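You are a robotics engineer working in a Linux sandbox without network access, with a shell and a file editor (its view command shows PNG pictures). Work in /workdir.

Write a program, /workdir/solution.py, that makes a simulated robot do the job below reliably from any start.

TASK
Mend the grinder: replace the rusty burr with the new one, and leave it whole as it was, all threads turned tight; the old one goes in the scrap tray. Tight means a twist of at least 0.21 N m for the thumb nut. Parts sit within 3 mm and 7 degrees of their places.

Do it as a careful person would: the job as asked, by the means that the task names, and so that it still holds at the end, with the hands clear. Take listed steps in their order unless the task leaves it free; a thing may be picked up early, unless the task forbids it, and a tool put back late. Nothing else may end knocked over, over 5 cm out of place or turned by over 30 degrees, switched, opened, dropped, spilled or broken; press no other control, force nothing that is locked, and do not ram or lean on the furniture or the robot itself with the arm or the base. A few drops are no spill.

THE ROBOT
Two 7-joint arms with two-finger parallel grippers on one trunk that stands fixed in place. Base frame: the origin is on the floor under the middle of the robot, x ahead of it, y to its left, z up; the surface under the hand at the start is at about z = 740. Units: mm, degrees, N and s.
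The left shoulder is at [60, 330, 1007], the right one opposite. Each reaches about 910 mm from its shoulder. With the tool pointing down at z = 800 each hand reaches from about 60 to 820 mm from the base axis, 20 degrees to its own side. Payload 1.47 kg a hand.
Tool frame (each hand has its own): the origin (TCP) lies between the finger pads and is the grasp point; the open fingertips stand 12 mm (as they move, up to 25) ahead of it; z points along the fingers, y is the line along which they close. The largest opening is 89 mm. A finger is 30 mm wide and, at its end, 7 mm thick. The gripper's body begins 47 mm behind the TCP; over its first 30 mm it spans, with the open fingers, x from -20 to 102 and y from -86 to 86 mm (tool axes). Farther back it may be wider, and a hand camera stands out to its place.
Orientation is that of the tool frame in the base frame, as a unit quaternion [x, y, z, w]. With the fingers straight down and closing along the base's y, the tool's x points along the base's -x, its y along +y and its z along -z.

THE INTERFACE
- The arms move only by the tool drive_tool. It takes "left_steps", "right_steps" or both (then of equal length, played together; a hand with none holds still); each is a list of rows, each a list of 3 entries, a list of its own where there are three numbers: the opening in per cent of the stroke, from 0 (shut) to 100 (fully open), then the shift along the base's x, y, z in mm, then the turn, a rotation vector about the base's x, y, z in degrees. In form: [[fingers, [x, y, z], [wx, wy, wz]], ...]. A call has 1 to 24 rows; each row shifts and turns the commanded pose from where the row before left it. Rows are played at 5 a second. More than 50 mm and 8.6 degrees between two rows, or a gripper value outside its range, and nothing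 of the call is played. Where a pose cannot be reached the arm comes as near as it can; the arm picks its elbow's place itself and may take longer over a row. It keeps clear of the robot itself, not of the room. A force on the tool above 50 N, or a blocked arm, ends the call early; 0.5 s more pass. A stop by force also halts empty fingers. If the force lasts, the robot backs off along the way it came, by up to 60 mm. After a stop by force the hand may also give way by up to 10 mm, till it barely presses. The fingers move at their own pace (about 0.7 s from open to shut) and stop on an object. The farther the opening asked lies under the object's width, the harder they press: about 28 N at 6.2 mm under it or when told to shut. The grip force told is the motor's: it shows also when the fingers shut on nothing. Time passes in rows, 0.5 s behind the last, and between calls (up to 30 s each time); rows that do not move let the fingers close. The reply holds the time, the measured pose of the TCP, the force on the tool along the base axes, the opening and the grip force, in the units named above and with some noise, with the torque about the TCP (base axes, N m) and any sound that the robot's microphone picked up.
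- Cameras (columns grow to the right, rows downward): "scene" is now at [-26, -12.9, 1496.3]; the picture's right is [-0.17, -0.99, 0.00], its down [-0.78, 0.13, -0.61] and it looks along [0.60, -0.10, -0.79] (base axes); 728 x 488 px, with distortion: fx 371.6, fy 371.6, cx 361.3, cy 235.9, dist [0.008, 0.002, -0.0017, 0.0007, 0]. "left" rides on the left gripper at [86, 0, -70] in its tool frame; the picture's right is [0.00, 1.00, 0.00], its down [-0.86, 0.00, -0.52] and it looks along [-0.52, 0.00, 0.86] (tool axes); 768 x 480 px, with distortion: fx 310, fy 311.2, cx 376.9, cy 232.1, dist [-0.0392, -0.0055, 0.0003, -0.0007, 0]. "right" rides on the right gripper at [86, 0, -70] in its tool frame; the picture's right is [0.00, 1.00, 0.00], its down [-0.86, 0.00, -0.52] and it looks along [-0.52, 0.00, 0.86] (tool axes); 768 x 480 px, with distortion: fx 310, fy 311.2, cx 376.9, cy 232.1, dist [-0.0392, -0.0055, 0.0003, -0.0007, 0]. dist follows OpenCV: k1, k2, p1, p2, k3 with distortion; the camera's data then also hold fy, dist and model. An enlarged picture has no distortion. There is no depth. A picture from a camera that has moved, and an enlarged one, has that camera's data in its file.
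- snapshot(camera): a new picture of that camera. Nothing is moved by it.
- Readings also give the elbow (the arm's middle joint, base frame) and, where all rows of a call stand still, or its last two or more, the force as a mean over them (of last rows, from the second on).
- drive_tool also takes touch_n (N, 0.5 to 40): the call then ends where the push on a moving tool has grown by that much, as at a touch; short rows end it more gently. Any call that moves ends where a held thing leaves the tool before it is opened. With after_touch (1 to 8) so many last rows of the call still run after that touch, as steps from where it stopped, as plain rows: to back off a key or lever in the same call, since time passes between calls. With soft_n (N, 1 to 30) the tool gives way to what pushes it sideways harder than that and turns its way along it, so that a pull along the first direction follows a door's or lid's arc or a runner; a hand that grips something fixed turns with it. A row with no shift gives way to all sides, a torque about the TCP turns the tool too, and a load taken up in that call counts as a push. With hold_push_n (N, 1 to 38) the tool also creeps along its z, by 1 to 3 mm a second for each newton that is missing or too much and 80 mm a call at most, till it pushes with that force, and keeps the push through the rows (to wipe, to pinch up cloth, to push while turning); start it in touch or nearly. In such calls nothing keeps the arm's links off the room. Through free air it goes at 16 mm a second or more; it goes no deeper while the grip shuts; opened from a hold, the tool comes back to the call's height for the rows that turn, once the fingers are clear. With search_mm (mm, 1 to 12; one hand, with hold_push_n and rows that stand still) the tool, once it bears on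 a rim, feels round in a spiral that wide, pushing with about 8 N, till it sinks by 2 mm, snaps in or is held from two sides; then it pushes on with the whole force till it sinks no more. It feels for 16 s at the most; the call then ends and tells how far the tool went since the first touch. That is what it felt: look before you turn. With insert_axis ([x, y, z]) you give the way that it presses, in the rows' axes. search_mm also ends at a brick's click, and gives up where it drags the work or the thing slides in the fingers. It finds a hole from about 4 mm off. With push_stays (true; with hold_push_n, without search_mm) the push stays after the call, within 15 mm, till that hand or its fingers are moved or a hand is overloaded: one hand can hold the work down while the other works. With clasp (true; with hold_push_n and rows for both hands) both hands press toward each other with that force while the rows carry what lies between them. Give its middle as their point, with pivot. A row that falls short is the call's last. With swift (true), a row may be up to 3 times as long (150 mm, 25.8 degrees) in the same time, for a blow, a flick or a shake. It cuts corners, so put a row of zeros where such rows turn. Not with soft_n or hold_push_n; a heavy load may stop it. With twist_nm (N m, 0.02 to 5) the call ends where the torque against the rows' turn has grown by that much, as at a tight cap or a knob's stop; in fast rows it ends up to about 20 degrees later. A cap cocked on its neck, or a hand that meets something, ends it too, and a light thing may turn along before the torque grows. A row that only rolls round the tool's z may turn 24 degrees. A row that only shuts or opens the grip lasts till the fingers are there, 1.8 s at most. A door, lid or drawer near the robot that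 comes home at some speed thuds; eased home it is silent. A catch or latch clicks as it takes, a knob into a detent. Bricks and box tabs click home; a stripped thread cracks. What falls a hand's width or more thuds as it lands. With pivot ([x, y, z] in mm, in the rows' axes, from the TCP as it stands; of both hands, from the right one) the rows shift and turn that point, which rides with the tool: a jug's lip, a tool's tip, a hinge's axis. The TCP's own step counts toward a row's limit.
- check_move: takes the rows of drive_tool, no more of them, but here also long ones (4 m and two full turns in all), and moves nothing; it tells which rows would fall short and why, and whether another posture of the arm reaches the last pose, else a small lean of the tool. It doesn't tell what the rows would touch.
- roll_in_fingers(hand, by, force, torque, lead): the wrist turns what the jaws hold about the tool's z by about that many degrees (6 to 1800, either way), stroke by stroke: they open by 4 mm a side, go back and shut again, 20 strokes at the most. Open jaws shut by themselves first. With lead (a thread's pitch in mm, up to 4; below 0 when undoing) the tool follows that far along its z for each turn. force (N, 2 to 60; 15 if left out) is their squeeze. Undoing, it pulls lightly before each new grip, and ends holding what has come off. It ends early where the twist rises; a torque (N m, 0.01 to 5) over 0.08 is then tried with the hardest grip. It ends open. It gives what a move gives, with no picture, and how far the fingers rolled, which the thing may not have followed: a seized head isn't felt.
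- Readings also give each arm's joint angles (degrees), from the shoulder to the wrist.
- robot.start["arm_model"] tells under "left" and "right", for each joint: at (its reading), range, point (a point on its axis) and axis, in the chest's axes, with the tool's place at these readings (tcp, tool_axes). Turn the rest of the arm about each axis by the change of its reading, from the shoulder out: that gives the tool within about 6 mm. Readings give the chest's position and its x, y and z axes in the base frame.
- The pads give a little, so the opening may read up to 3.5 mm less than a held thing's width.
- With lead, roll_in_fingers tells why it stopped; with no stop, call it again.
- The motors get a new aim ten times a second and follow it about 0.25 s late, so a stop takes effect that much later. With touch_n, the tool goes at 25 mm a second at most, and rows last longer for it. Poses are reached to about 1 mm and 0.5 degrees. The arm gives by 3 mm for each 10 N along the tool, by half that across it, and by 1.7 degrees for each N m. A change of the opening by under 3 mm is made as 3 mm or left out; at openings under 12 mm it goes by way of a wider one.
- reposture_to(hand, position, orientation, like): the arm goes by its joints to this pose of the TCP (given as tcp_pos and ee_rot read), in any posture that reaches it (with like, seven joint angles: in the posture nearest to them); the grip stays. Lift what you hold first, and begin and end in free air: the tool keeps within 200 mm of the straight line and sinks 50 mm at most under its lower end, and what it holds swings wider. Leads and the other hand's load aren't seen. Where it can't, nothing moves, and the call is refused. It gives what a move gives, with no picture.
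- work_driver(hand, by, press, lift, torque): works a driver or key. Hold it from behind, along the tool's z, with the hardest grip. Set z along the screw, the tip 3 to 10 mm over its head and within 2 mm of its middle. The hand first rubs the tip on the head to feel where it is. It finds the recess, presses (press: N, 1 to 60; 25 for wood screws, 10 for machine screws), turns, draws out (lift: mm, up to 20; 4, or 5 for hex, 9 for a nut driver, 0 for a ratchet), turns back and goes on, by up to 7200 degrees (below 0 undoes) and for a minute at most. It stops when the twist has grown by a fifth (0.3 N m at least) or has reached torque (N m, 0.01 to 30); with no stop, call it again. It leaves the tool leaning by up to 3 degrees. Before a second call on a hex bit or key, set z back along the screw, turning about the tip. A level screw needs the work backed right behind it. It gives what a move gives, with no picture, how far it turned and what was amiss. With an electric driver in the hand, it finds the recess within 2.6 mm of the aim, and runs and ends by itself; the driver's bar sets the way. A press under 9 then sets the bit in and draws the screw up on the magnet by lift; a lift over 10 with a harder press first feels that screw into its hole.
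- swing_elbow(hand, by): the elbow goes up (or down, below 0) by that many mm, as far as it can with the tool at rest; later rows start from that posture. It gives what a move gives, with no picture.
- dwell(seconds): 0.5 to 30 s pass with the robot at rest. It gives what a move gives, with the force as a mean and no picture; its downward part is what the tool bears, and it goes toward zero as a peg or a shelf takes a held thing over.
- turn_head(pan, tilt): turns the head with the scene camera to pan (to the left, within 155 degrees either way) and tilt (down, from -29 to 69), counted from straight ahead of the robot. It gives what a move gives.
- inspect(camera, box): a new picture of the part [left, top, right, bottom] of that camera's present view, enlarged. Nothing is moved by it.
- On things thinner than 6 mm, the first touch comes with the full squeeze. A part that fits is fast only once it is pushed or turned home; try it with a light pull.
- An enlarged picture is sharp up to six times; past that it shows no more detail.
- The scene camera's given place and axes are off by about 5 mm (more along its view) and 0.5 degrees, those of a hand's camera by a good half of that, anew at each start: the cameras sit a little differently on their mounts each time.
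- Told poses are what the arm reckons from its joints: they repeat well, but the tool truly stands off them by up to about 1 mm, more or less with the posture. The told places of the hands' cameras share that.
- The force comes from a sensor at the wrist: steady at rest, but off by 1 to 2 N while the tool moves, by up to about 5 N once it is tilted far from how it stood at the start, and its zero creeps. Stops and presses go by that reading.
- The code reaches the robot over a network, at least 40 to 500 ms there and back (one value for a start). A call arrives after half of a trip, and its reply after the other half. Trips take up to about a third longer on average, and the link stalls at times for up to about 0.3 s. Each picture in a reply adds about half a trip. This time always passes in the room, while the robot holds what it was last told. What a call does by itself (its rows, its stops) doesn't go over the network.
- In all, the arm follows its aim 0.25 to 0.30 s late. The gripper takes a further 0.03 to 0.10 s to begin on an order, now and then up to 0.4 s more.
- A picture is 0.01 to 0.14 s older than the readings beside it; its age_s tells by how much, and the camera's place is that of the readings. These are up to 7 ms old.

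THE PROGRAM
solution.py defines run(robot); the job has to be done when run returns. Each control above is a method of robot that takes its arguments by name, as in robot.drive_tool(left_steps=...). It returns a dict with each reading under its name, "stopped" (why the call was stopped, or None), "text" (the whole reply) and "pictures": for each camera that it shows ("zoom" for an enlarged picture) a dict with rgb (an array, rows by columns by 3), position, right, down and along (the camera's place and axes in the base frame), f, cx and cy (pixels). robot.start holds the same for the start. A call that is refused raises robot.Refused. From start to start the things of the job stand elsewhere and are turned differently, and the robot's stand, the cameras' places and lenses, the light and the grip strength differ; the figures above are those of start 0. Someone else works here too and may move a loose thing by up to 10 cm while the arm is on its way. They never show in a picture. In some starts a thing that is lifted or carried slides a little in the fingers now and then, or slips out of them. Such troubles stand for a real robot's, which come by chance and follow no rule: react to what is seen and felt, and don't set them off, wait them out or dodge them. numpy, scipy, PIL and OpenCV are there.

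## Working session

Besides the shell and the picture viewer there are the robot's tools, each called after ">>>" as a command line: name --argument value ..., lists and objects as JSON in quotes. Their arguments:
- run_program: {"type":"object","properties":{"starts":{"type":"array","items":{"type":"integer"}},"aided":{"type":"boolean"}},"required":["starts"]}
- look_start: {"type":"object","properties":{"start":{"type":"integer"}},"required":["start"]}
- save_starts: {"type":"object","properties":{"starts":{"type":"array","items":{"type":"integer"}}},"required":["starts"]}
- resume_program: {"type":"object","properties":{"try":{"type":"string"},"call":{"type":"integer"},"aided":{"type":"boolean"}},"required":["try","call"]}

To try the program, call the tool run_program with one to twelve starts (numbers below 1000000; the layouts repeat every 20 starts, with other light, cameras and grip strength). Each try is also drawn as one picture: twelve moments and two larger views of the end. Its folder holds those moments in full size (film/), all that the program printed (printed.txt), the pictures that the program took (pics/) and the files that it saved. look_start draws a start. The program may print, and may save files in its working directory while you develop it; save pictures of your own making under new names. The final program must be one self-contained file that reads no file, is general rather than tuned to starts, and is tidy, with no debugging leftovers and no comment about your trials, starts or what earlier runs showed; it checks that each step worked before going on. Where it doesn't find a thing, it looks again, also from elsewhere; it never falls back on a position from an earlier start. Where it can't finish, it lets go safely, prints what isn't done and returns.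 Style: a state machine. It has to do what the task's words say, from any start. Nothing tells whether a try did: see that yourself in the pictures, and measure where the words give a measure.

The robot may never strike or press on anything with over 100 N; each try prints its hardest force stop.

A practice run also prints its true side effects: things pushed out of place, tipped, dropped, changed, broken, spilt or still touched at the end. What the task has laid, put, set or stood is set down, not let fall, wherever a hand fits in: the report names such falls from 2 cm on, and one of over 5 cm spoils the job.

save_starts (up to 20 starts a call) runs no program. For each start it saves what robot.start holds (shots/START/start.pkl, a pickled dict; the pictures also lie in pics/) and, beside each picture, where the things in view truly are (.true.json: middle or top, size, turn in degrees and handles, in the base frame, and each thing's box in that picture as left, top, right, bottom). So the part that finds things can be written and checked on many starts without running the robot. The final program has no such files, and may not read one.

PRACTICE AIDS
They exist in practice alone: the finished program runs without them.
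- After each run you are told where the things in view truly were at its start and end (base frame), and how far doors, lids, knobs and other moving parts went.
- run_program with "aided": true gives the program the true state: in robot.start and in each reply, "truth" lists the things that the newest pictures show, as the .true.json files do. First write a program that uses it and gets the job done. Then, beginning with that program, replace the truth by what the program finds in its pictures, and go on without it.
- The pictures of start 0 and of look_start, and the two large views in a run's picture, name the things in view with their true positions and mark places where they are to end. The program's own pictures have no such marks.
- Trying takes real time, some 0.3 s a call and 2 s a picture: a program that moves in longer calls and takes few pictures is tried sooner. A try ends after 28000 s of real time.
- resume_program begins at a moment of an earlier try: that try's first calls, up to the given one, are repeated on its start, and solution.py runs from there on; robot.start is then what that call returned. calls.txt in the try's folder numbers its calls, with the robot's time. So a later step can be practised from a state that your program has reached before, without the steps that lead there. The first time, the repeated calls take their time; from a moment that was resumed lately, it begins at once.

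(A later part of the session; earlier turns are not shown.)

```bash
cd /workdir && grep -v "^   #[0-9]*  " runs/016_start0/printed.txt | cut -c1-200 | sed -n '14,200p' | grep -v "stopped in row [456] "
```

```text
   m010 #21 align_camera hopper 0.89 [572.2 39.7 740.2 yaw 1.9 tilt 0.0] mid [572.2  39.7 836.9] colour 1.00 (0.2s)
   camera left [ 0.18 -1.74 -1.24] [-0.12  0.02 -0.02] grinder [570.63  39.52 740.2 ] hopper 0.86
FIND #21 t=74 cpu=31 left new burr None
   m012 #25 examine new burr 0.86 [604.0 192.1 740.4 yaw 38.1 tilt 0.1] mid [604.  192.1 768.4] colour 1.00 TRUE [603.0, 192.0, 768.0] yaw -52.0 tilt 0 (1.4s)
TAKE #25 t=79 cpu=32 left thumb nut table
   plan left from [571.  40. 925.] spin 75 lean 0 to [390.  70. 769.] spin 75 lean 0 goal [390.0 70.0 740.2 yaw 0.1 tilt 0.0] cost 0.4 (0.2s)
   hopper trim [0.06 0.2  0.  ]
   m013 #29 confirm thumb nut 0.85 [570.6 39.7 896.1 yaw 0.2 tilt 0.2] mid [570.6  39.7 903.6] colour 1.00 TRUE [570.0, 40.0, 903.0] yaw -90.0 tilt 0 (0.3s)
   hopper trim [ 0.08 -0.04  0.  ]
   m014 #31 confirm thumb nut 0.80 [570.7 39.7 896.1 yaw 0.1 tilt 0.4] mid [570.7  39.7 903.6] colour 1.00 TRUE [570.0, 40.0, 903.0] yaw -90.0 tilt 0 (0.3s)
UNSCREW #31 t=88 cpu=33 left thumb nut table
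LIFT #88 t=205 cpu=34 left thumb nut table
CARRY #89 t=207 cpu=34 left thumb nut table
   m015 #90 measure_hold thumb nut 0.89 [571.0 38.8 941.5 yaw -120.1 tilt 0.2] mid [571.   38.8 949. ] colour 1.00 TRUE [570.0, 39.0, 949.0] yaw 150.0 tilt 0 (0.6s)
   plan left from - to [391.  70. 772.] spin 135 lean 0 goal [390.0 70.0 740.2 yaw 120.1 tilt 0.0] cost 0.4 (0.1s)
SET_DOWN #92 t=213 cpu=34 left thumb nut table
   #94 stopped in row 7 (left hand): the force on th 10 [390.8, 69.8, 772.4] F [-0.6, -0.2, -0.4] T [0.04, -0.12, 0.0] gap 28.8 J7 -47.7
CHECK #97 t=221 cpu=34 left thumb nut table
   m016 #98 confirm thumb nut 0.91 [390.3 69.7 740.6 yaw 119.8 tilt 0.6] mid [390.3  69.6 748. ] colour 1.00 TRUE [390.0, 70.0, 747.0] yaw 30.0 tilt 0 (0.3s)
TAKE #98 t=221 cpu=35 left crank table
   #100 right hand would fall short: row 19, 20, 21, 22 (row 19: the arm would meet the other arm; short by 18.0 mm and 0.0 degrees; another posture of the arm reaches the last p
   plan left from [571.  40. 905.] spin 90 lean 0 to [310. -33. 769.] spin 90 lean 0 goal [310.0 -32.7 740.2 yaw -89.9 tilt 0.0] cost 0.0 (0.3s)
   hopper trim [-0.27  0.    0.  ]
   m017 #105 confirm crank 0.65 [571.0 39.8 875.9 yaw -89.4 tilt 2.1] mid [570.6   2.3 896.6] colour 1.00 TRUE [570.0, 2.0, 896.0] yaw -90.0 tilt 3 (0.3s)
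   hopper trim [-0.06  0.04  0.  ]
   m018 #108 confirm crank 0.65 [570.1 41.0 874.8 yaw -90.3 tilt 1.2] mid [570.    3.2 895.1] colour 1.00 TRUE [570.0, 2.0, 896.0] yaw -90.0 tilt 3 (0.3s)
LIFT #110 t=235 cpu=36 left crank table
CARRY #111 t=238 cpu=36 left crank table
   m019 #112 measure_hold crank 0.62 [571.2 42.7 924.8 yaw -89.4 tilt 4.7] mid [571.    3.8 942.9] colour 1.00 TRUE [570.0, 2.0, 945.0] yaw -90.0 tilt 3 (0.6s)
   plan left from - to [310. -33. 769.] spin 89 lean 5 goal [310.0 -32.7 740.2 yaw -89.9 tilt 0.0] cost 0.0 (0.1s)
SET_DOWN #114 t=244 cpu=37 left crank table
   #116 stopped in row 8 (left hand): the force on th 10 [310.7, -33.7, 767.7] F [-0.3, -0.5, -0.5] T [0.1, -0.08, 0.0] gap 26.0 J7 -74.8
CHECK #119 t=252 cpu=37 left crank table
   m020 #120 confirm crank 0.74 [310.2 -33.9 739.3 yaw -91.2 tilt 1.2] mid [309.9 -71.4 760.1] colour 1.00 TRUE [309.0, -72.0, 761.0] yaw -91.0 tilt 0 (0.3s)
TAKE #120 t=252 cpu=37 left rusty burr tray
   plan right from [570.  40. 881.] spin -90 lean 0 to [ 464. -225.  805.] spin -90 lean 0 goal [464.4 -225.3 744.2 yaw -90.0 tilt 0.0] cost 0.0 (0.1s)
   hopper trim [-1.72  0.15  0.  ]
   m021 #127 confirm rusty burr 0.69 [568.7 39.9 819.9 yaw -89.7 tilt 0.2] mid [568.7  39.8 847.9] colour 1.00 TRUE [570.0, 40.0, 848.0] yaw -90.0 tilt 0 (0.2s)
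   hopper trim [ 0.37 -0.5   0.  ]
   m022 #130 confirm rusty burr 0.78 [569.0 39.5 819.8 yaw -89.5 tilt 0.3] mid [569.1  39.3 847.8] colour 1.00 TRUE [570.0, 40.0, 848.0] yaw -90.0 tilt 0 (0.2s)
LIFT #131 t=271 cpu=38 right rusty burr tray
CARRY #132 t=276 cpu=38 right rusty burr tray
   m023 #133 measure_hold rusty burr 0.71 [567.9 40.5 923.1 yaw -90.0 tilt 1.1] mid [568.4  40.2 951.1] colour 1.00 TRUE [570.0, 39.0, 951.0] yaw -90.0 tilt 0 (0.5s)
   plan right from - to [ 465. -226.  804.] spin -90 lean 1 goal [464.4 -225.3 744.2 yaw -90.0 tilt 0.0] cost 0.0 (0.0s)
   m024 #136 sweep scrap tray 0.72 [465.2 -222.3 739.6 yaw -59.9 tilt 0.0] mid [ 465.2 -222.3  750.6] colour 1.00 TRUE [465.0, -223.0, 751.0] yaw -60.0 tilt 0 (4.0s)
SET_DOWN #136 t=282 cpu=43 right rusty burr tray
CHECK #141 t=294 cpu=43 right rusty burr tray
   m025 #142 confirm rusty burr 0.69 [465.5 -224.8 745.0 yaw -89.7 tilt 1.3] mid [ 465.3 -225.4  773. ] colour 1.00 TRUE [466.0, -226.0, 772.0] yaw -90.0 tilt 0 (0.3s)
TAKE #142 t=294 cpu=43 right new burr shaft
   plan left from [604. 192. 801.] spin 38 lean 0 to [569.  39. 881.] spin 90 lean 0 goal [569.1 39.4 820.2 yaw 90.1 tilt 0.0] cost 0.0 (0.1s)
   m026 #147 confirm new burr 0.94 [604.9 192.5 740.8 yaw 38.2 tilt 0.1] mid [604.9 192.6 768.8] colour 1.00 TRUE [603.0, 192.0, 768.0] yaw -52.0 tilt 0 (0.3s)
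   m027 #150 confirm new burr 0.85 [604.7 192.5 740.9 yaw 38.2 tilt 0.1] mid [604.7 192.5 768.9] colour 1.00 TRUE [603.0, 192.0, 768.0] yaw -52.0 tilt 0 (0.3s)
LIFT #152 t=311 cpu=44 left new burr shaft
CARRY #153 t=314 cpu=44 left new burr shaft
   m028 #154 measure_hold new burr 0.84 [605.2 191.7 770.5 yaw 38.2 tilt 0.3] mid [605.3 191.6 798.5] colour 1.00 TRUE [604.0, 191.0, 798.0] yaw -52.0 tilt 0 (0.4s)
   plan left from - to [569.  39. 880.] spin 90 lean 0 goal [569.1 39.4 820.2 yaw 90.1 tilt 0.0] cost 0.0 (0.0s)
MOUNT #156 t=318 cpu=44 left new burr shaft
   m029 #157 measure_hold new burr 0.73 [568.2 38.1 922.6 yaw 90.0 tilt 0.4] mid [568.4  38.  950.6] colour 1.00 TRUE [568.0, 37.0, 950.0] yaw 0.0 tilt 0 (0.5s)
   hopper trim [1.01 0.73 0.  ]
CHECK #165 t=335 cpu=45 left new burr shaft
   hopper trim [0.15 0.2  0.  ]
   m030 #166 confirm new burr 0.83 [570.4 40.3 821.1 yaw 89.9 tilt 0.1] mid [570.4  40.3 849.1] colour 1.00 TRUE [570.0, 40.0, 848.0] yaw 0.0 tilt 0 (0.3s)
TAKE #166 t=335 cpu=45 left crank shaft
   #168 right hand would fall short: row 19, 20, 21, 22 (row 19: the arm would meet the other arm; short by 12.0 mm and 0.0 degrees; no clear posture reaches the last pose from h
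   plan left from [311. -34. 768.] spin 89 lean 1 to [570.  40. 905.] spin 90 lean 0 goal [570.2 40.3 876.2 yaw -89.9 tilt 0.0] cost 0.0 (0.2s)
   m031 #173 confirm crank 0.71 [310.1 -33.7 739.5 yaw -91.3 tilt 2.1] mid [309.9 -71.3 760.1] colour 1.00 TRUE [309.0, -72.0, 761.0] yaw -91.0 tilt 0 (0.3s)
   m032 #176 confirm crank 0.66 [309.9 -33.2 739.5 yaw -91.3 tilt 1.8] mid [309.8 -70.7 760.2] colour 1.00 TRUE [309.0, -72.0, 761.0] yaw -91.0 tilt 0 (0.3s)
LIFT #178 t=349 cpu=46 left crank shaft
CARRY #179 t=351 cpu=46 left crank shaft
   m033 #180 measure_hold crank 0.70 [309.5 -34.7 770.1 yaw -90.7 tilt 1.9] mid [309.7 -72.  791.1] colour 1.00 TRUE [309.0, -72.0, 791.0] yaw -91.0 tilt 0 (0.4s)
   plan left from - to [310. -32. 768.] spin 90 lean 1 goal [310.0 -32.7 740.2 yaw -89.9 tilt 0.0] cost 0.0 (0.1s)
SET_DOWN #182 t=354 cpu=47 left crank shaft
   #184 stopped in row 7 (left hand): the force on th 10 [309.9, -32.8, 768.4] F [-0.5, -1.2, -0.3] T [0.17, -0.03, 0.0] gap 26.0 J7 1.3
CHECK #187 t=362 cpu=47 left crank shaft
   m034 #188 confirm crank 0.72 [310.1 -33.5 740.3 yaw -89.4 tilt 0.2] mid [310.4 -70.8 761.4] colour 1.00 TRUE [309.0, -71.0, 761.0] yaw -90.0 tilt 0 (0.3s)
TAKE #188 t=362 cpu=47 left crank shaft
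   #189 right hand would fall short: row 8, 9, 10, 11, 12 (row 8: the arm would meet the other arm; short by 39.0 mm and 3.0 degrees; no clear posture reaches the last pose from 
   plan left from [310. -33. 769.] spin 91 lean 0 to [570.  40. 905.] spin 90 lean 0 goal [570.2 40.3 876.2 yaw -89.9 tilt 0.0] cost 0.0 (0.1s)
   m035 #192 confirm crank 0.74 [310.1 -33.5 740.3 yaw -89.4 tilt 0.2] mid [310.5 -70.8 761.4] colour 1.00 TRUE [309.0, -71.0, 761.0] yaw -90.0 tilt 0 (0.2s)
   m036 #195 confirm crank 0.68 [310.3 -33.2 740.1 yaw -89.1 tilt 1.2] mid [310.5 -70.5 761.3] colour 1.00 TRUE [309.0, -71.0, 761.0] yaw -90.0 tilt 0 (0.3s)
LIFT #196 t=370 cpu=48 left crank shaft
CARRY #197 t=372 cpu=48 left crank shaft
   m037 #198 measure_hold crank 0.72 [310.7 -32.9 770.2 yaw -89.7 tilt 1.4] mid [310.4 -70.2 791.2] colour 1.00 TRUE [309.0, -70.0, 791.0] yaw -90.0 tilt 0 (0.4s)
   plan left from - to [570.  41. 905.] spin 90 lean 1 goal [570.2 40.3 876.2 yaw -89.9 tilt 0.0] cost 0.0 (0.0s)
MOUNT #200 t=378 cpu=48 left crank shaft
   m038 #201 measure_hold crank 0.69 [570.2 40.8 922.4 yaw -89.8 tilt 0.4] mid [570.2   3.4 943.3] colour 1.00 TRUE [569.0, 3.0, 943.0] yaw -90.0 tilt 1 (0.5s)
   hopper trim [ 0.42 -0.48  0.  ]
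CHECK #206 t=388 cpu=49 left crank shaft
   hopper trim [-0.43  0.31  0.  ]
   m039 #207 confirm crank 0.62 [570.5 41.5 875.5 yaw -88.8 tilt 1.3] mid [571.2   3.7 895.7] colour 1.00 TRUE [570.0, 2.0, 896.0] yaw -90.0 tilt 3 (0.3s)
TAKE #207 t=388 cpu=49 left thumb nut shaft
   plan left from [390.  69. 769.] spin 75 lean 1 to [570.  40. 925.] spin 75 lean 0 goal [570.2 40.1 896.2 yaw 120.1 tilt 0.0] cost 0.4 (0.0s)
   m040 #212 confirm thumb nut 0.93 [390.8 70.2 740.7 yaw 120.5 tilt 0.5] mid [390.8  70.1 748.2] colour 1.00 TRUE [390.0, 70.0, 747.0] yaw 30.0 tilt 0 (0.2s)
   m041 #215 confirm thumb nut 0.94 [390.9 69.9 740.8 yaw 120.7 tilt 0.2] mid [390.9  69.9 748.3] colour 1.00 TRUE [390.0, 70.0, 747.0] yaw 30.0 tilt 0 (0.3s)
LIFT #216 t=399 cpu=50 left thumb nut shaft
CARRY #217 t=401 cpu=50 left thumb nut shaft
   m042 #218 measure_hold thumb nut 0.93 [390.8 70.5 769.8 yaw 120.7 tilt 0.4] mid [390.8  70.5 777.3] colour 1.00 TRUE [390.0, 70.0, 777.0] yaw 30.0 tilt 0 (0.5s)
   plan left from - to [570.  40. 925.] spin 75 lean 0 goal [570.2 40.1 896.2 yaw 120.1 tilt 0.0] cost 0.4 (0.0s)
   #220 SOUND ['heard: thud']
   #220 stopped in row 9 (left hand): the held thing  13 [504.9, 50.8, 905.7] F [-0.3, -0.3, -0.5] T [0.04, -0.06, 0.0] gap 0.0 J7 -44.7
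The thumb nut slipped out of the fingers.
RECOVER #220 t=405 cpu=50 left thumb nut shaft
   #230 right hand would fall short: row 12, 13 (row 12: the arm would meet the other arm; short by 39.0 mm and 1.0 degrees; no clear posture reaches the last pose from here; it 
   #231 right hand would fall short: row 12, 13 (row 12: the arm would meet the other arm; short by 39.0 mm and 0.0 degrees; no clear posture reaches the last pose from here; it 
   #232 right hand would fall short: row 12, 13 (row 12: the arm would meet the other arm; short by 39.0 mm and 3.0 degrees; no clear posture reaches the last pose from here; it 
   #233 right hand would fall short: row 12, 13 (row 12: the arm would meet the other arm; short by 39.0 mm and 2.0 degrees; no clear posture reaches the last pose from here; it 
   #234 right hand would fall short: row 12, 13 (row 12: the arm would meet the other arm; short by 39.0 mm and 3.0 degrees; no clear posture reaches the last pose from here; it 
   m043 #237 search_hopper thumb nut 0.00 None TRUE [476.0, 55.0, 747.0] yaw 30.0 tilt 0 (1.7s)
   m044 #237 search_hopper thumb nut 0.08 [532.1 71.2 860.1 yaw 147.0 tilt 62.1] mid [526.9  75.2 863.6] colour 0.39 TRUE [476.0, 55.0, 747.0] yaw 30.0 tilt 0 (7.9s)
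FIND #237 t=423 cpu=60 left thumb nut None
   m045 #242 examine thumb nut 0.82 [477.2 55.0 740.3 yaw -0.0 tilt 0.4] mid [477.2  55.  747.8] colour 1.00 TRUE [476.0, 55.0, 747.0] yaw 30.0 tilt 0 (0.6s)
TAKE #242 t=442 cpu=61 left thumb nut shaft
   #243 right hand would fall short: row 13, 14, 15, 16 (row 13: the arm would meet the other arm; short by 33.0 mm and 3.0 degrees; no clear posture reaches the last pose from h
   plan left from [477.  55. 773.] spin -15 lean 0 to [570.  40. 928.] spin 15 lean 0 goal [570.2 40.1 896.2 yaw 30.1 tilt 0.0] cost 1.5 (0.1s)
   m046 #248 confirm thumb nut 0.91 [477.4 55.0 740.5 yaw 0.4 tilt 0.4] mid [477.4  55.  748. ] colour 1.00 TRUE [476.0, 55.0, 747.0] yaw 30.0 tilt 0 (0.3s)
   #250 stopped in row 10 (left hand): the force on t 10 [478.9, 55.7, 774.4] F [-0.3, -0.9, 0.8] T [0.13, -0.11, -0.02] gap 45.3 J7 -115.6
   m047 #251 confirm thumb nut 0.91 [477.4 55.1 740.6 yaw 0.4 tilt 0.2] mid [477.4  55.1 748.1] colour 1.00 TRUE [476.0, 55.0, 747.0] yaw 30.0 tilt 0 (0.4s)
TAKE #252 t=455 cpu=62 left thumb nut shaft
   #253 right hand would fall short: row 13, 14, 15 (row 13: the arm would meet the other arm; short by 35.0 mm and 3.0 degrees; no clear posture reaches the last pose from here;
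   plan left from [477.  55. 773.] spin -15 lean 0 to [570.  40. 928.] spin 15 lean 0 goal [570.2 40.1 896.2 yaw 30.1 tilt 0.0] cost 1.5 (0.1s)
   m048 #259 confirm thumb nut 0.91 [477.3 55.0 740.7 yaw 0.9 tilt 0.4] mid [477.3  55.1 748.2] colour 1.00 TRUE [476.0, 55.0, 747.0] yaw 30.0 tilt 0 (0.4s)
   m049 #261 confirm thumb nut 0.92 [477.2 55.3 740.8 yaw 1.0 tilt 0.2] mid [477.1  55.3 748.3] colour 1.00 TRUE [476.0, 55.0, 747.0] yaw 30.0 tilt 0 (0.3s)
LIFT #263 t=468 cpu=63 left thumb nut shaft
CARRY #264 t=470 cpu=63 left thumb nut shaft
   m050 #265 measure_hold thumb nut 0.83 [477.2 55.1 769.5 yaw 0.6 tilt 0.3] mid [477.2  55.1 777. ] colour 1.00 TRUE [476.0, 55.0, 777.0] yaw 30.0 tilt 0 (0.5s)
   plan left from - to [570.  40. 930.] spin 15 lean 1 goal [570.2 40.1 896.2 yaw 30.1 tilt 0.0] cost 1.5 (0.0s)
   #267 stopped in row 3 (left hand): the held thing  3 [477.4, 55.1, 861.4] F [-0.6, -1.0, 0.0] T [0.14, -0.1, -0.01] gap 0.0 J7 -117.2
The thumb nut slipped out of the fingers.
RECOVER #267 t=472 cpu=64 left thumb nut shaft
FIND #270 t=480 cpu=64 left thumb nut None
   m051 #274 examine thumb nut 0.70 [489.3 97.9 740.1 yaw -3.8 tilt 0.8] mid [489.2  97.8 747.6] colour 1.00 TRUE [490.0, 99.0, 747.0] yaw -65.0 tilt 180 (0.6s)
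TAKE #274 t=483 cpu=65 left thumb nut shaft
   #275 right hand would fall short: row 13, 14, 15, 16 (row 13: the arm would meet the other arm; short by 17.0 mm and 1.0 degrees; no clear posture reaches the last pose from h
   plan left from [489.  98. 775.] spin -19 lean 1 to [570.  40. 931.] spin 15 lean 0 goal [570.2 40.1 896.2 yaw 30.1 tilt 0.0] cost 2.9 (0.1s)
   m052 #280 confirm thumb nut 0.61 [488.9 99.3 740.1 yaw -4.6 tilt 1.3] mid [488.8  99.2 747.6] colour 1.00 TRUE [490.0, 99.0, 747.0] yaw -65.0 tilt 180 (0.4s)
   m053 #283 confirm thumb nut 0.52 [488.4 99.6 740.0 yaw -4.8 tilt 2.2] mid [488.1  99.6 747.5] colour 1.00 TRUE [490.0, 99.0, 747.0] yaw -65.0 tilt 180 (0.3s)
RECOVER #285 t=497 cpu=65 left thumb nut shaft
FIND #288 t=505 cpu=65 left thumb nut None
   m054 #292 examine thumb nut 0.72 [490.5 98.3 755.4 yaw -156.6 tilt 179.3] mid [490.6  98.4 747.9] colour 1.00 TRUE [490.0, 98.0, 748.0] yaw -66.0 tilt 179 (0.6s)
TAKE #292 t=509 cpu=66 left thumb nut shaft
Giving up: there is no way to move the thumb nut.
GIVE_UP #292 t=509 cpu=67 left thumb nut shaft
Not done: the thumb nut on and tight.
```

View /workdir/runs/016_start0/film.png

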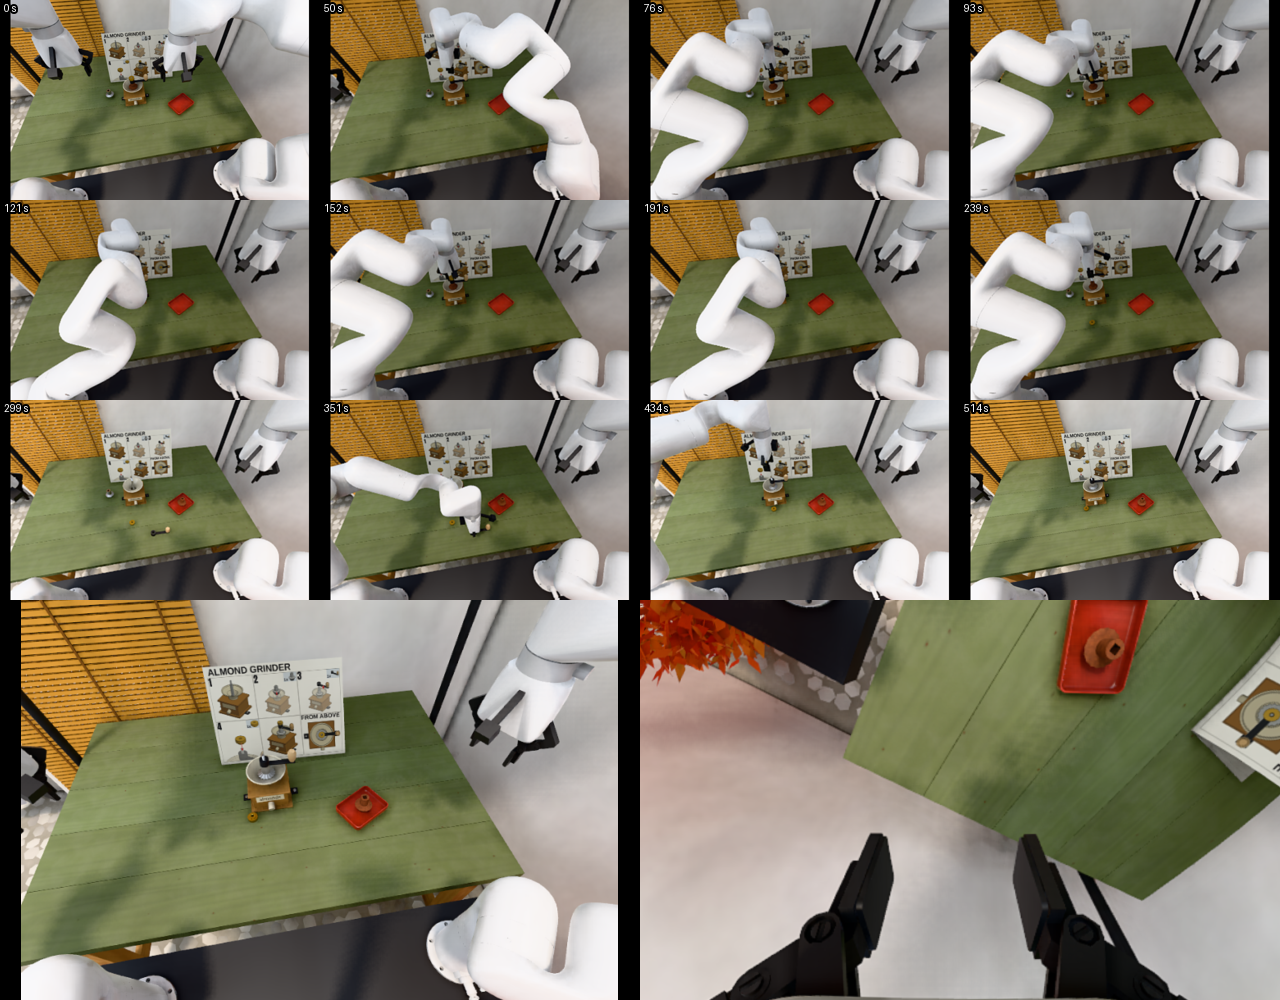

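```bash
cd /workdir && wc -l src/*.py && cat src/0_head.py src/a_geometry.py src/b_models.py src/b_zhand.py
```

```text
   15 src/0_head.py
  222 src/a_geometry.py
  179 src/b_models.py
   53 src/b_zhand.py
  270 src/c_vision.py
  134 src/d_arm.py
  111 src/e_plan.py
   70 src/f_world.py
  589 src/g_job.py
 1643 total
"""Mend the grinder: swap the rusty burr for the new one and put everything back, tight."""

from collections import namedtuple
from functools import cache, cached_property
from itertools import islice, product

import cv2
import numpy as np
from scipy.spatial import ConvexHull
from scipy.spatial.transform import Rotation, Slerp

ROOM = np.array([[150.0, -750.0], [1100.0, 750.0]])  # the corners of the floor plan that is mapped
WORKPLACE = np.array([560.0, 0.0])  # the middle of what both hands can reach
TABLE = 740.0  # its height, until it has been felt
ROOM_CORNERS = np.array([[x, y, TABLE] for x, y in product(*ROOM.T)])
# ----------------------------------------------------------------------------- geometry

X, Y, Z = np.eye(3)


def unit(v):
    return v / np.maximum(np.linalg.norm(v, axis=-1, keepdims=True), 1e-9)


def wrap(angle, period=360.0):
    return (angle + period / 2) % period - period / 2


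def turn(axis, degrees):
    return Rotation.from_rotvec(np.asarray(axis, float) * degrees, degrees=True).as_matrix()


def rotvec(matrix):
    return Rotation.from_matrix(matrix).as_rotvec(degrees=True)


def heading(v):
    return np.degrees(np.arctan2(v[1], v[0]))


def bearing(degrees):
    return turn(Z, degrees)[:, 0]


def angle_between(a, b):
    return np.degrees(np.arccos(np.clip(unit(a) @ unit(b), -1, 1)))


def swing(a, b):
    """The shortest rotation that takes direction a to direction b."""
    return turn(unit(np.cross(a, b)), angle_between(a, b))


def at_height(p, z):
    return np.array([p[0], p[1], z], float)


def apart(a, b):
    """Distance in the plane of the table."""
    return float(np.hypot(a[0] - b[0], a[1] - b[1]))


class Pose:
    """A rigid placement: rotation R and origin t."""

    def __init__(self, t=(0, 0, 0), R=np.eye(3)):
        self.t, self.R = np.array(t, float), np.array(R, float)

    def __matmul__(self, other):
        return Pose(self.R @ other.t + self.t, self.R @ other.R)

    def __call__(self, points):
        return np.asarray(points, float) @ self.R.T + self.t

    def inverse(self):
        return Pose(-self.R.T @ self.t, self.R.T)

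    def shifted(self, by):
        return Pose(self.t + by, self.R)

    def nudged(self, step, about):
        """Shifted by step[:3] and turned by step[3:] (radians) about a point."""
        R = Rotation.from_rotvec(step[3:]).as_matrix()
        return Pose(R @ (self.t - about) + about + step[:3], R @ self.R)

    def distance(self, other):
        """In mm and in degrees."""
        return float(np.linalg.norm(self.t - other.t)), float(np.linalg.norm(rotvec(self.R @ other.R.T)))

    def near(self, other, mm, degrees):
        shift, angle = self.distance(other)
        return shift < mm and angle < degrees

    @property
    def axis(self):
        return self.R[:, 2]

    @property
    def tilt(self):
        return angle_between(self.axis, Z)

    @property
    def yaw(self):
        return heading(self.R[:, 0])


def upright(p, yaw=0.0):
    return Pose(p, turn(Z, yaw))


def at_level(pose, z):
    return Pose(at_height(pose.t, z), pose.R)


class Shape:
    """A rigid thing: the edges that show in pictures, its convex solids and its surface."""

    def __init__(self, spacing=1.5):
        self.spacing = spacing
        self.points, self.tangents = np.zeros((0, 3)), np.zeros((0, 3))
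        self.surface = np.zeros((0, 3))
        self.cones, self.solids = [], []

    def line(self, a, b):
        a, b = np.array(a, float), np.array(b, float)
        n = max(1, round(np.linalg.norm(b - a) / self.spacing))
        self.points = np.vstack([self.points, a + np.outer((np.arange(n) + 0.5) / n, b - a)])
        self.tangents = np.vstack([self.tangents, np.tile(unit(b - a), (n, 1))])

    def loop(self, corners):
        for a, b in zip(corners, np.roll(corners, -1, axis=0)):
            self.line(a, b)

    def circle(self, r, z, x=0.0):
        n = max(16, round(2 * np.pi * r / self.spacing))
        self.loop(polygon(r / np.cos(np.pi / n), z, n) + x * X)

    def solid(self, lower, upper, hollow=False):
        """The convex body between two like rings of corners."""
        planes = ConvexHull(np.vstack([lower, upper])).equations
        self.solids.append((np.unique(planes.round(4), axis=0), hollow))
        step = 2 * self.spacing
        patches = [(lower, upper)]
        if not hollow:
            patches += [(ring, np.tile(ring.mean(0), (len(ring), 1))) for ring in (lower, upper)]
        for a, b in patches:
            rungs = int(np.linalg.norm(b - a, axis=1).max() / step) + 2
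            for ring in np.linspace(a, b, rungs):
                ahead = np.roll(ring, -1, axis=0)
                n = int(np.linalg.norm(ahead - ring, axis=1).max() / step) + 1
                self.surface = np.vstack([self.surface, *np.linspace(ring, ahead, n, endpoint=False)])

    def lathe(self, profile, x=0.0, hollow=False, outline=True):
        """A body of revolution through the (radius, height) pairs of its profile."""
        for (r0, z0), (r1, z1) in zip(profile, profile[1:]):
            self.solid(polygon(r0, z0, 20) + x * X, polygon(r1, z1, 20) + x * X, hollow)
            if outline:
                self.cones.append((x * X + z0 * Z, r0, z1 - z0, r1))

    def box(self, low, high, outline=True):
        (x0, y0, z0), (x1, y1, z1) = low, high
        lower, upper = (np.array([[x0, y0, z], [x1, y0, z], [x1, y1, z], [x0, y1, z]], float) for z in (z0, z1))
        self.solid(lower, upper)
        if outline:
            self.loop(lower)
            self.loop(upper)

    def add(self, other, pose):
        """Takes in another shape that stands upright at a pose."""
        self.points = np.vstack([self.points, pose(other.points)])
        self.tangents = np.vstack([self.tangents, other.tangents @ pose.R.T])
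        self.surface = np.vstack([self.surface, pose(other.surface)])
        self.cones += [(pose(foot), *rest) for foot, *rest in other.cones]
        for planes, hollow in other.solids:
            normals = planes[:, :3] @ pose.R.T
            self.solids.append((np.c_[normals, planes[:, 3] - normals @ pose.t], hollow))

    @cached_property
    def middle(self):
        return (self.surface.min(0) + self.surface.max(0)) / 2

    @cached_property
    def radius(self):
        return float(np.linalg.norm(self.surface - self.middle, axis=1).max())

    @cached_property
    def sparse(self):
        """Some hundreds of the surface's points, evenly spread."""
        _, first = np.unique(np.round(self.surface / (self.radius / 8)), axis=0, return_index=True)
        return self.surface[first]

    def outline(self, eye):
        """Edge points and tangents that are not hidden by the shape itself, seen from eye."""
        points, tangents = [self.points], [self.tangents]
        for foot, r0, height, r1 in self.cones:
            e = eye - foot
            reach = (r0 + (r1 - r0) * e[2] / height) / max(np.hypot(e[0], e[1]), 1e-6)
            if abs(reach) < 1:
                n = max(1, round(np.hypot(r1 - r0, height) / self.spacing))
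                for side in (-1, 1):
                    angle = np.arctan2(e[1], e[0]) + side * np.arccos(reach)
                    out = np.array([np.cos(angle), np.sin(angle), 0])
                    along = (r1 - r0) * out + height * Z
                    points.append(foot + r0 * out + np.outer((np.arange(n) + 0.5) / n, along))
                    tangents.append(np.tile(unit(along), (n, 1)))
        points, tangents = np.vstack(points), np.vstack(tangents)
        seen = ~self.hides(points, eye)
        return points[seen], tangents[seen]

    def holds(self, points, margin):
        """Whether any of the points lies in the shape or within a margin of it."""
        return any(((points @ planes[:, :3].T + planes[:, 3]).max(1) < margin).any() for planes, _ in self.solids)

    def hides(self, points, eye):
        """Which points lie behind the shape, seen from eye (all in the shape's frame)."""
        hidden = np.zeros(len(points), bool)
        for planes, hollow in self.solids:
            room = -planes[:, 3] - points @ planes[:, :3].T - 0.12
            rate = (eye - points) @ planes[:, :3].T
            t = room / np.where(np.abs(rate) < 1e-9, 1e-9, rate)
            enter = np.maximum(np.where(rate < -1e-9, t, 0).max(1), 0)
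            crossed = enter < np.where(rate >= -1e-9, t, 1).min(1)
            hidden |= crossed & (room.min(1) < -1) if hollow else crossed
        return hidden


def polygon(r, z, n, phase=0.0):
    angles = np.radians(phase) + np.arange(n) * 2 * np.pi / n
    return np.stack([r * np.cos(angles), r * np.sin(angles), np.full(n, float(z))], axis=1)


def square(side, z):
    return polygon(side / np.sqrt(2), z, 4, 45)


def disc(radius):
    return cv2.getStructuringElement(cv2.MORPH_ELLIPSE, (2 * radius + 1, 2 * radius + 1))
# ----------------------------------------------------------------------------- the things

# Sizes in mm. Each thing has its origin in the middle of its underside and z along its axis.
BORE, STUD_TOP, HOPPER_RIM, HOPPER_TOP, PITCH = 10.8, 171.0, 55.9, 115.9, 1.25
TRAY_INSIDE, TRAY_FLOOR = np.array([62.0, 47.0]), 4.0


def hopper_shape():
    shape = Shape(1.5)
    for wall in (0, 4.2):
        profile = [(24 - wall, 77.5), (30.8 - wall, 105.2), (HOPPER_RIM - wall, HOPPER_TOP)]
        shape.lathe(profile, hollow=True, outline=False)
        shape.circle(*profile[-1])
    return shape


def shaft_shape():
    shape = Shape(1.0)
    shape.box((-5, -5, 80), (5, 5, 153), outline=False)
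    shape.lathe([(4, 153), (4, STUD_TOP)], outline=False)
    return shape


def housing_shape():
    shape = Shape(2.0)
    for half, low, high, edge in ((61, 0, 8, 4), (55, 8, 70, None), (60, 70, 77.5, 75.5)):
        shape.box((-half, -half, low), (half, half, high), outline=False)
        if edge:
            shape.loop(square(2 * half, edge))
    shape.box((-13, -85, 0), (13, 85, 10), outline=False)  # the clamps
    shape.box((-79, -10, 12), (-55, 10, 34), outline=False)  # the drawer's knob
    shape.add(HOPPER, Pose())
    shape.add(SHAFT, Pose())
    return shape


def burr_shape(rim, tooth):
    shape = Shape(1.0)
    shape.lathe([(12.7, 0), (rim - tooth - 0.1, 22), (12, 28)], outline=False)
    shape.lathe([(12, 28), (12, 56)])
    shape.cones.append((np.zeros(3), 13.6, 22, rim + 0.7 * tooth))
    for r, z in ((13.4, 0), (12, 28), (12, 56)):
        shape.circle(r, z)
    for z in (0, 56):
        shape.loop(square(BORE, z))
    teeth = rim + tooth * np.cos(np.radians(16 * (np.arange(96) * 3.75 - 4.45)))
    shape.loop(polygon(1, 0, 96) * teeth[:, None] + 22 * Z)
    shape.surface = np.vstack([shape.surface, polygon(rim + tooth, 22, 64)])
    return shape


def crank_shape():
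    shape = Shape(1.0)
    shape.lathe([(13, 0), (13, 20)])
    shape.box((10, -6, 0.3), (83, 6, 6))
    shape.lathe([(7, 6), (11, 16), (11.9, 34), (8, 42)], x=75.8)
    shape.circle(8, 42, x=75.8)
    for z in (0, 20):
        shape.circle(13, z)
        shape.loop(square(BORE, z))
    return shape


def nut_shape():
    shape = Shape(1.0)
    rings = [polygon(14.9, z, 12) for z in (4.8, 15)]
    shape.solid(*rings)
    shape.cones.append((4.8 * Z, 14.7, 10.2, 14.7))
    shape.lathe([(9.7, 0), (9.7, 4.8)])
    for ring in rings:
        shape.loop(ring)
    for r, z in ((9.7, 0), (4.4, 0), (4.4, 15)):
        shape.circle(r, z)
    return shape


def tray_shape():
    shape = Shape(2.0)
    corners = np.array([[1, 1], [-1, 1], [-1, -1], [1, -1]])
    arcs = polygon(10, 0, 16, 11.25) + np.repeat(np.c_[corners * (TRAY_INSIDE - 7), [0] * 4], 4, axis=0)
    shape.solid(arcs, arcs + 22 * Z, hollow=True)
    shape.solid(arcs, arcs + TRAY_FLOOR * Z)
    shape.loop(arcs + 21 * Z)
    shape.loop(arcs + 1 * Z)
    return shape


def leaflet_shape():
    """A sheet that leans back along x on its stand."""
    shape = Shape(4.0)
    sheet = np.array([[0, -210, 0], [0, 210, 0], [135, 210, 265], [135, -210, 265]], float)
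    shape.solid(sheet, sheet * [0, 1, 0] + [193, 0, 0] + sheet * [0, 0, 1])
    shape.loop(sheet)
    return shape


HOPPER, SHAFT = hopper_shape(), shaft_shape()


class Thing:
    """Something in the room: its shape, the ways it can lie and where it was last seen."""

    def __init__(self, name, shape, period, lying=(), paint=None):
        self.name, self.shape, self.period, self.paint = name, shape, period, paint
        self.rests = [np.eye(3), *lying]
        self.pose = None

    @property
    def middle(self):
        return self.pose(self.shape.middle)

    @property
    def bottom(self):
        return self.pose(self.shape.surface)[:, 2].min()

    def laid(self, R, point):
        """The pose turned by R that has its middle over a point and its lowest part level with it."""
        middle = R @ self.shape.middle
        return Pose(point - [middle[0], middle[1], (self.shape.surface @ R[2]).min()], R)

    def lyings(self, step):
        """Every way to lie on a level surface, at headings at most step degrees apart."""
        for rest in self.rests:
            period = self.period if abs(rest[2, 2]) > 0.99 else 360
            for yaw in np.linspace(0, period, int(np.ceil(period / step)), endpoint=False):
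                yield turn(Z, yaw) @ rest

    def turned(self, angles):
        """Its pose, turned about its own axis by each of the angles."""
        return [self.pose @ Pose(R=turn(Z, angle)) for angle in angles]

    def tumbles(self, step=22):
        """Orientations of every kind, about step degrees apart."""
        rolls = np.arange(0, 360, step) if self.period == 360 else (0,)
        for tilt in np.linspace(0, 180, 180 // step + 1):
            count = max(1, round(360 * np.sin(np.radians(tilt)) / step))
            for yaw, roll in product(np.arange(count) * 360 / count, rolls):
                yield turn(Z, yaw) @ turn(Y, tilt) @ turn(Z, roll)


class Part(Thing):
    """A part of the grinder: where the fingers can take it and how high it sits on the shaft."""

    def __init__(self, name, shape, period, lying, paint, sites, seat):
        super().__init__(name, shape, period, lying, paint)
        self.grasps, self.seat = list(grasps_at(sites)), seat


Site = namedtuple("Site", "middle width closings")


def make_parts():
    """The thumb nut, the crank, the rusty burr and the new burr."""
    neck = [Site(45 * Z, 24, np.arange(0, 360, 15))]
    on_side = [turn(Y, tilt) for tilt in (62, 112, 180)]
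    return (
        Part("thumb nut", nut_shape(), 30, [turn(Y, 90) @ turn(Z, 15), turn(Y, 180)], is_brass,
             [Site(10 * Z, 29, np.arange(15, 360, 30))], 156),
        Part("crank", crank_shape(), 360, [turn(X, 90), turn(X, -90)], is_black,
             [Site(13 * Z, 26, np.arange(0, 360, 30)), Site(27 * Z + 75.8 * X, 24, np.arange(0, 360, 30))], 136),
        Part("rusty burr", burr_shape(24.3, 0.35), 90, on_side, is_red, neck, 80),
        Part("new burr", burr_shape(24.3, 1.2), 90, on_side, is_grey, neck, 80))


# Paints: tests on hue (degrees), saturation and brightness (0 to 1).
def is_brass(hue, saturation, value):
    return (hue > 33) & (hue < 68) & (saturation > 0.5)


def is_black(hue, saturation, value):
    return value < 0.3


def is_red(hue, saturation, value):
    return ((hue < 33) | (hue > 335)) & (saturation > 0.4)


def is_grey(hue, saturation, value):
    return (saturation < 0.35) & (value > 0.2)
# ----------------------------------------------------------------------------- the gripper

DOWN = turn(Y, 180)
FULL_GAP, SLACK = 88.8, 16.0  # the widest opening, and how much wider than a part the fingers open

Grasp = namedtuple("Grasp", "tool width cost square")


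def attitude(spin):
    """The tool pointing down; at spin 0 its camera is on the robot's side."""
    return turn(Z, spin) @ DOWN


def fingertip(gap):
    """How far the fingertips stand ahead of the TCP."""
    return float(np.interp(gap, (0, 24, 40, 53, FULL_GAP), (25, 25.7, 24.4, 22.6, 12.6)))


@cache
def hand_shape(gap):
    """The gripper with its camera and wrist, in the tool's frame."""
    shape, tip = Shape(2.5), fingertip(gap)
    for half, thick, back, front in ((15, 7.5, tip - 18, tip), (15, 16, tip - 55, tip - 18), (12, 38, -55, tip - 50)):
        shape.box((-half, gap / 2, back), (half, gap / 2 + thick, front), outline=False)
        shape.box((-half, -gap / 2 - thick, back), (half, -gap / 2, front), outline=False)
    shape.box((-22, -70, -85), (22, 70, -47), outline=False)
    return shape


@cache
def hand_cloud(gap):
    """Points on the gripper, its camera and the wrist."""
    rest = Shape(6.0)
    for low, high in (((-40, -58, -190), (40, 58, -85)), ((-55, -55, -300), (55, 55, -190)),
                      ((68, -18, -90), (104, 18, -50)), ((30, -8, -135), (80, 8, -80))):
        rest.box(low, high, outline=False)
    return np.vstack([hand_shape(gap).surface, rest.surface])


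HAND_CORNERS = hand_cloud(29)[ConvexHull(hand_cloud(29)).vertices]


def grasps_at(sites):
    """Tool poses, in a part's frame, whose fingers close across one of its sites."""
    for rank, site in enumerate(sites):
        for closing, pitch, (aside, depth) in product(site.closings, range(-180, 180, 15), PAD_PLACES):
            R = turn(Z, closing - 90) @ turn(Y, pitch) @ DOWN
            tool = Pose(site.middle - R @ [aside, 0, fingertip(site.width) - depth], R)
            cost = rank + abs(aside) / 7 + ((10 - depth) / 6) ** 2 + 0.3 * (pitch != 0) + 0.1 * (closing % 90 != 0)
            yield Grasp(tool, site.width, cost, pitch == 0 and aside == 0 and rank == 0)


PAD_PLACES = list(product((0, -7, 7), (10, 6.5, 3, 0)))  # from the pad's middle line and from its tip
```

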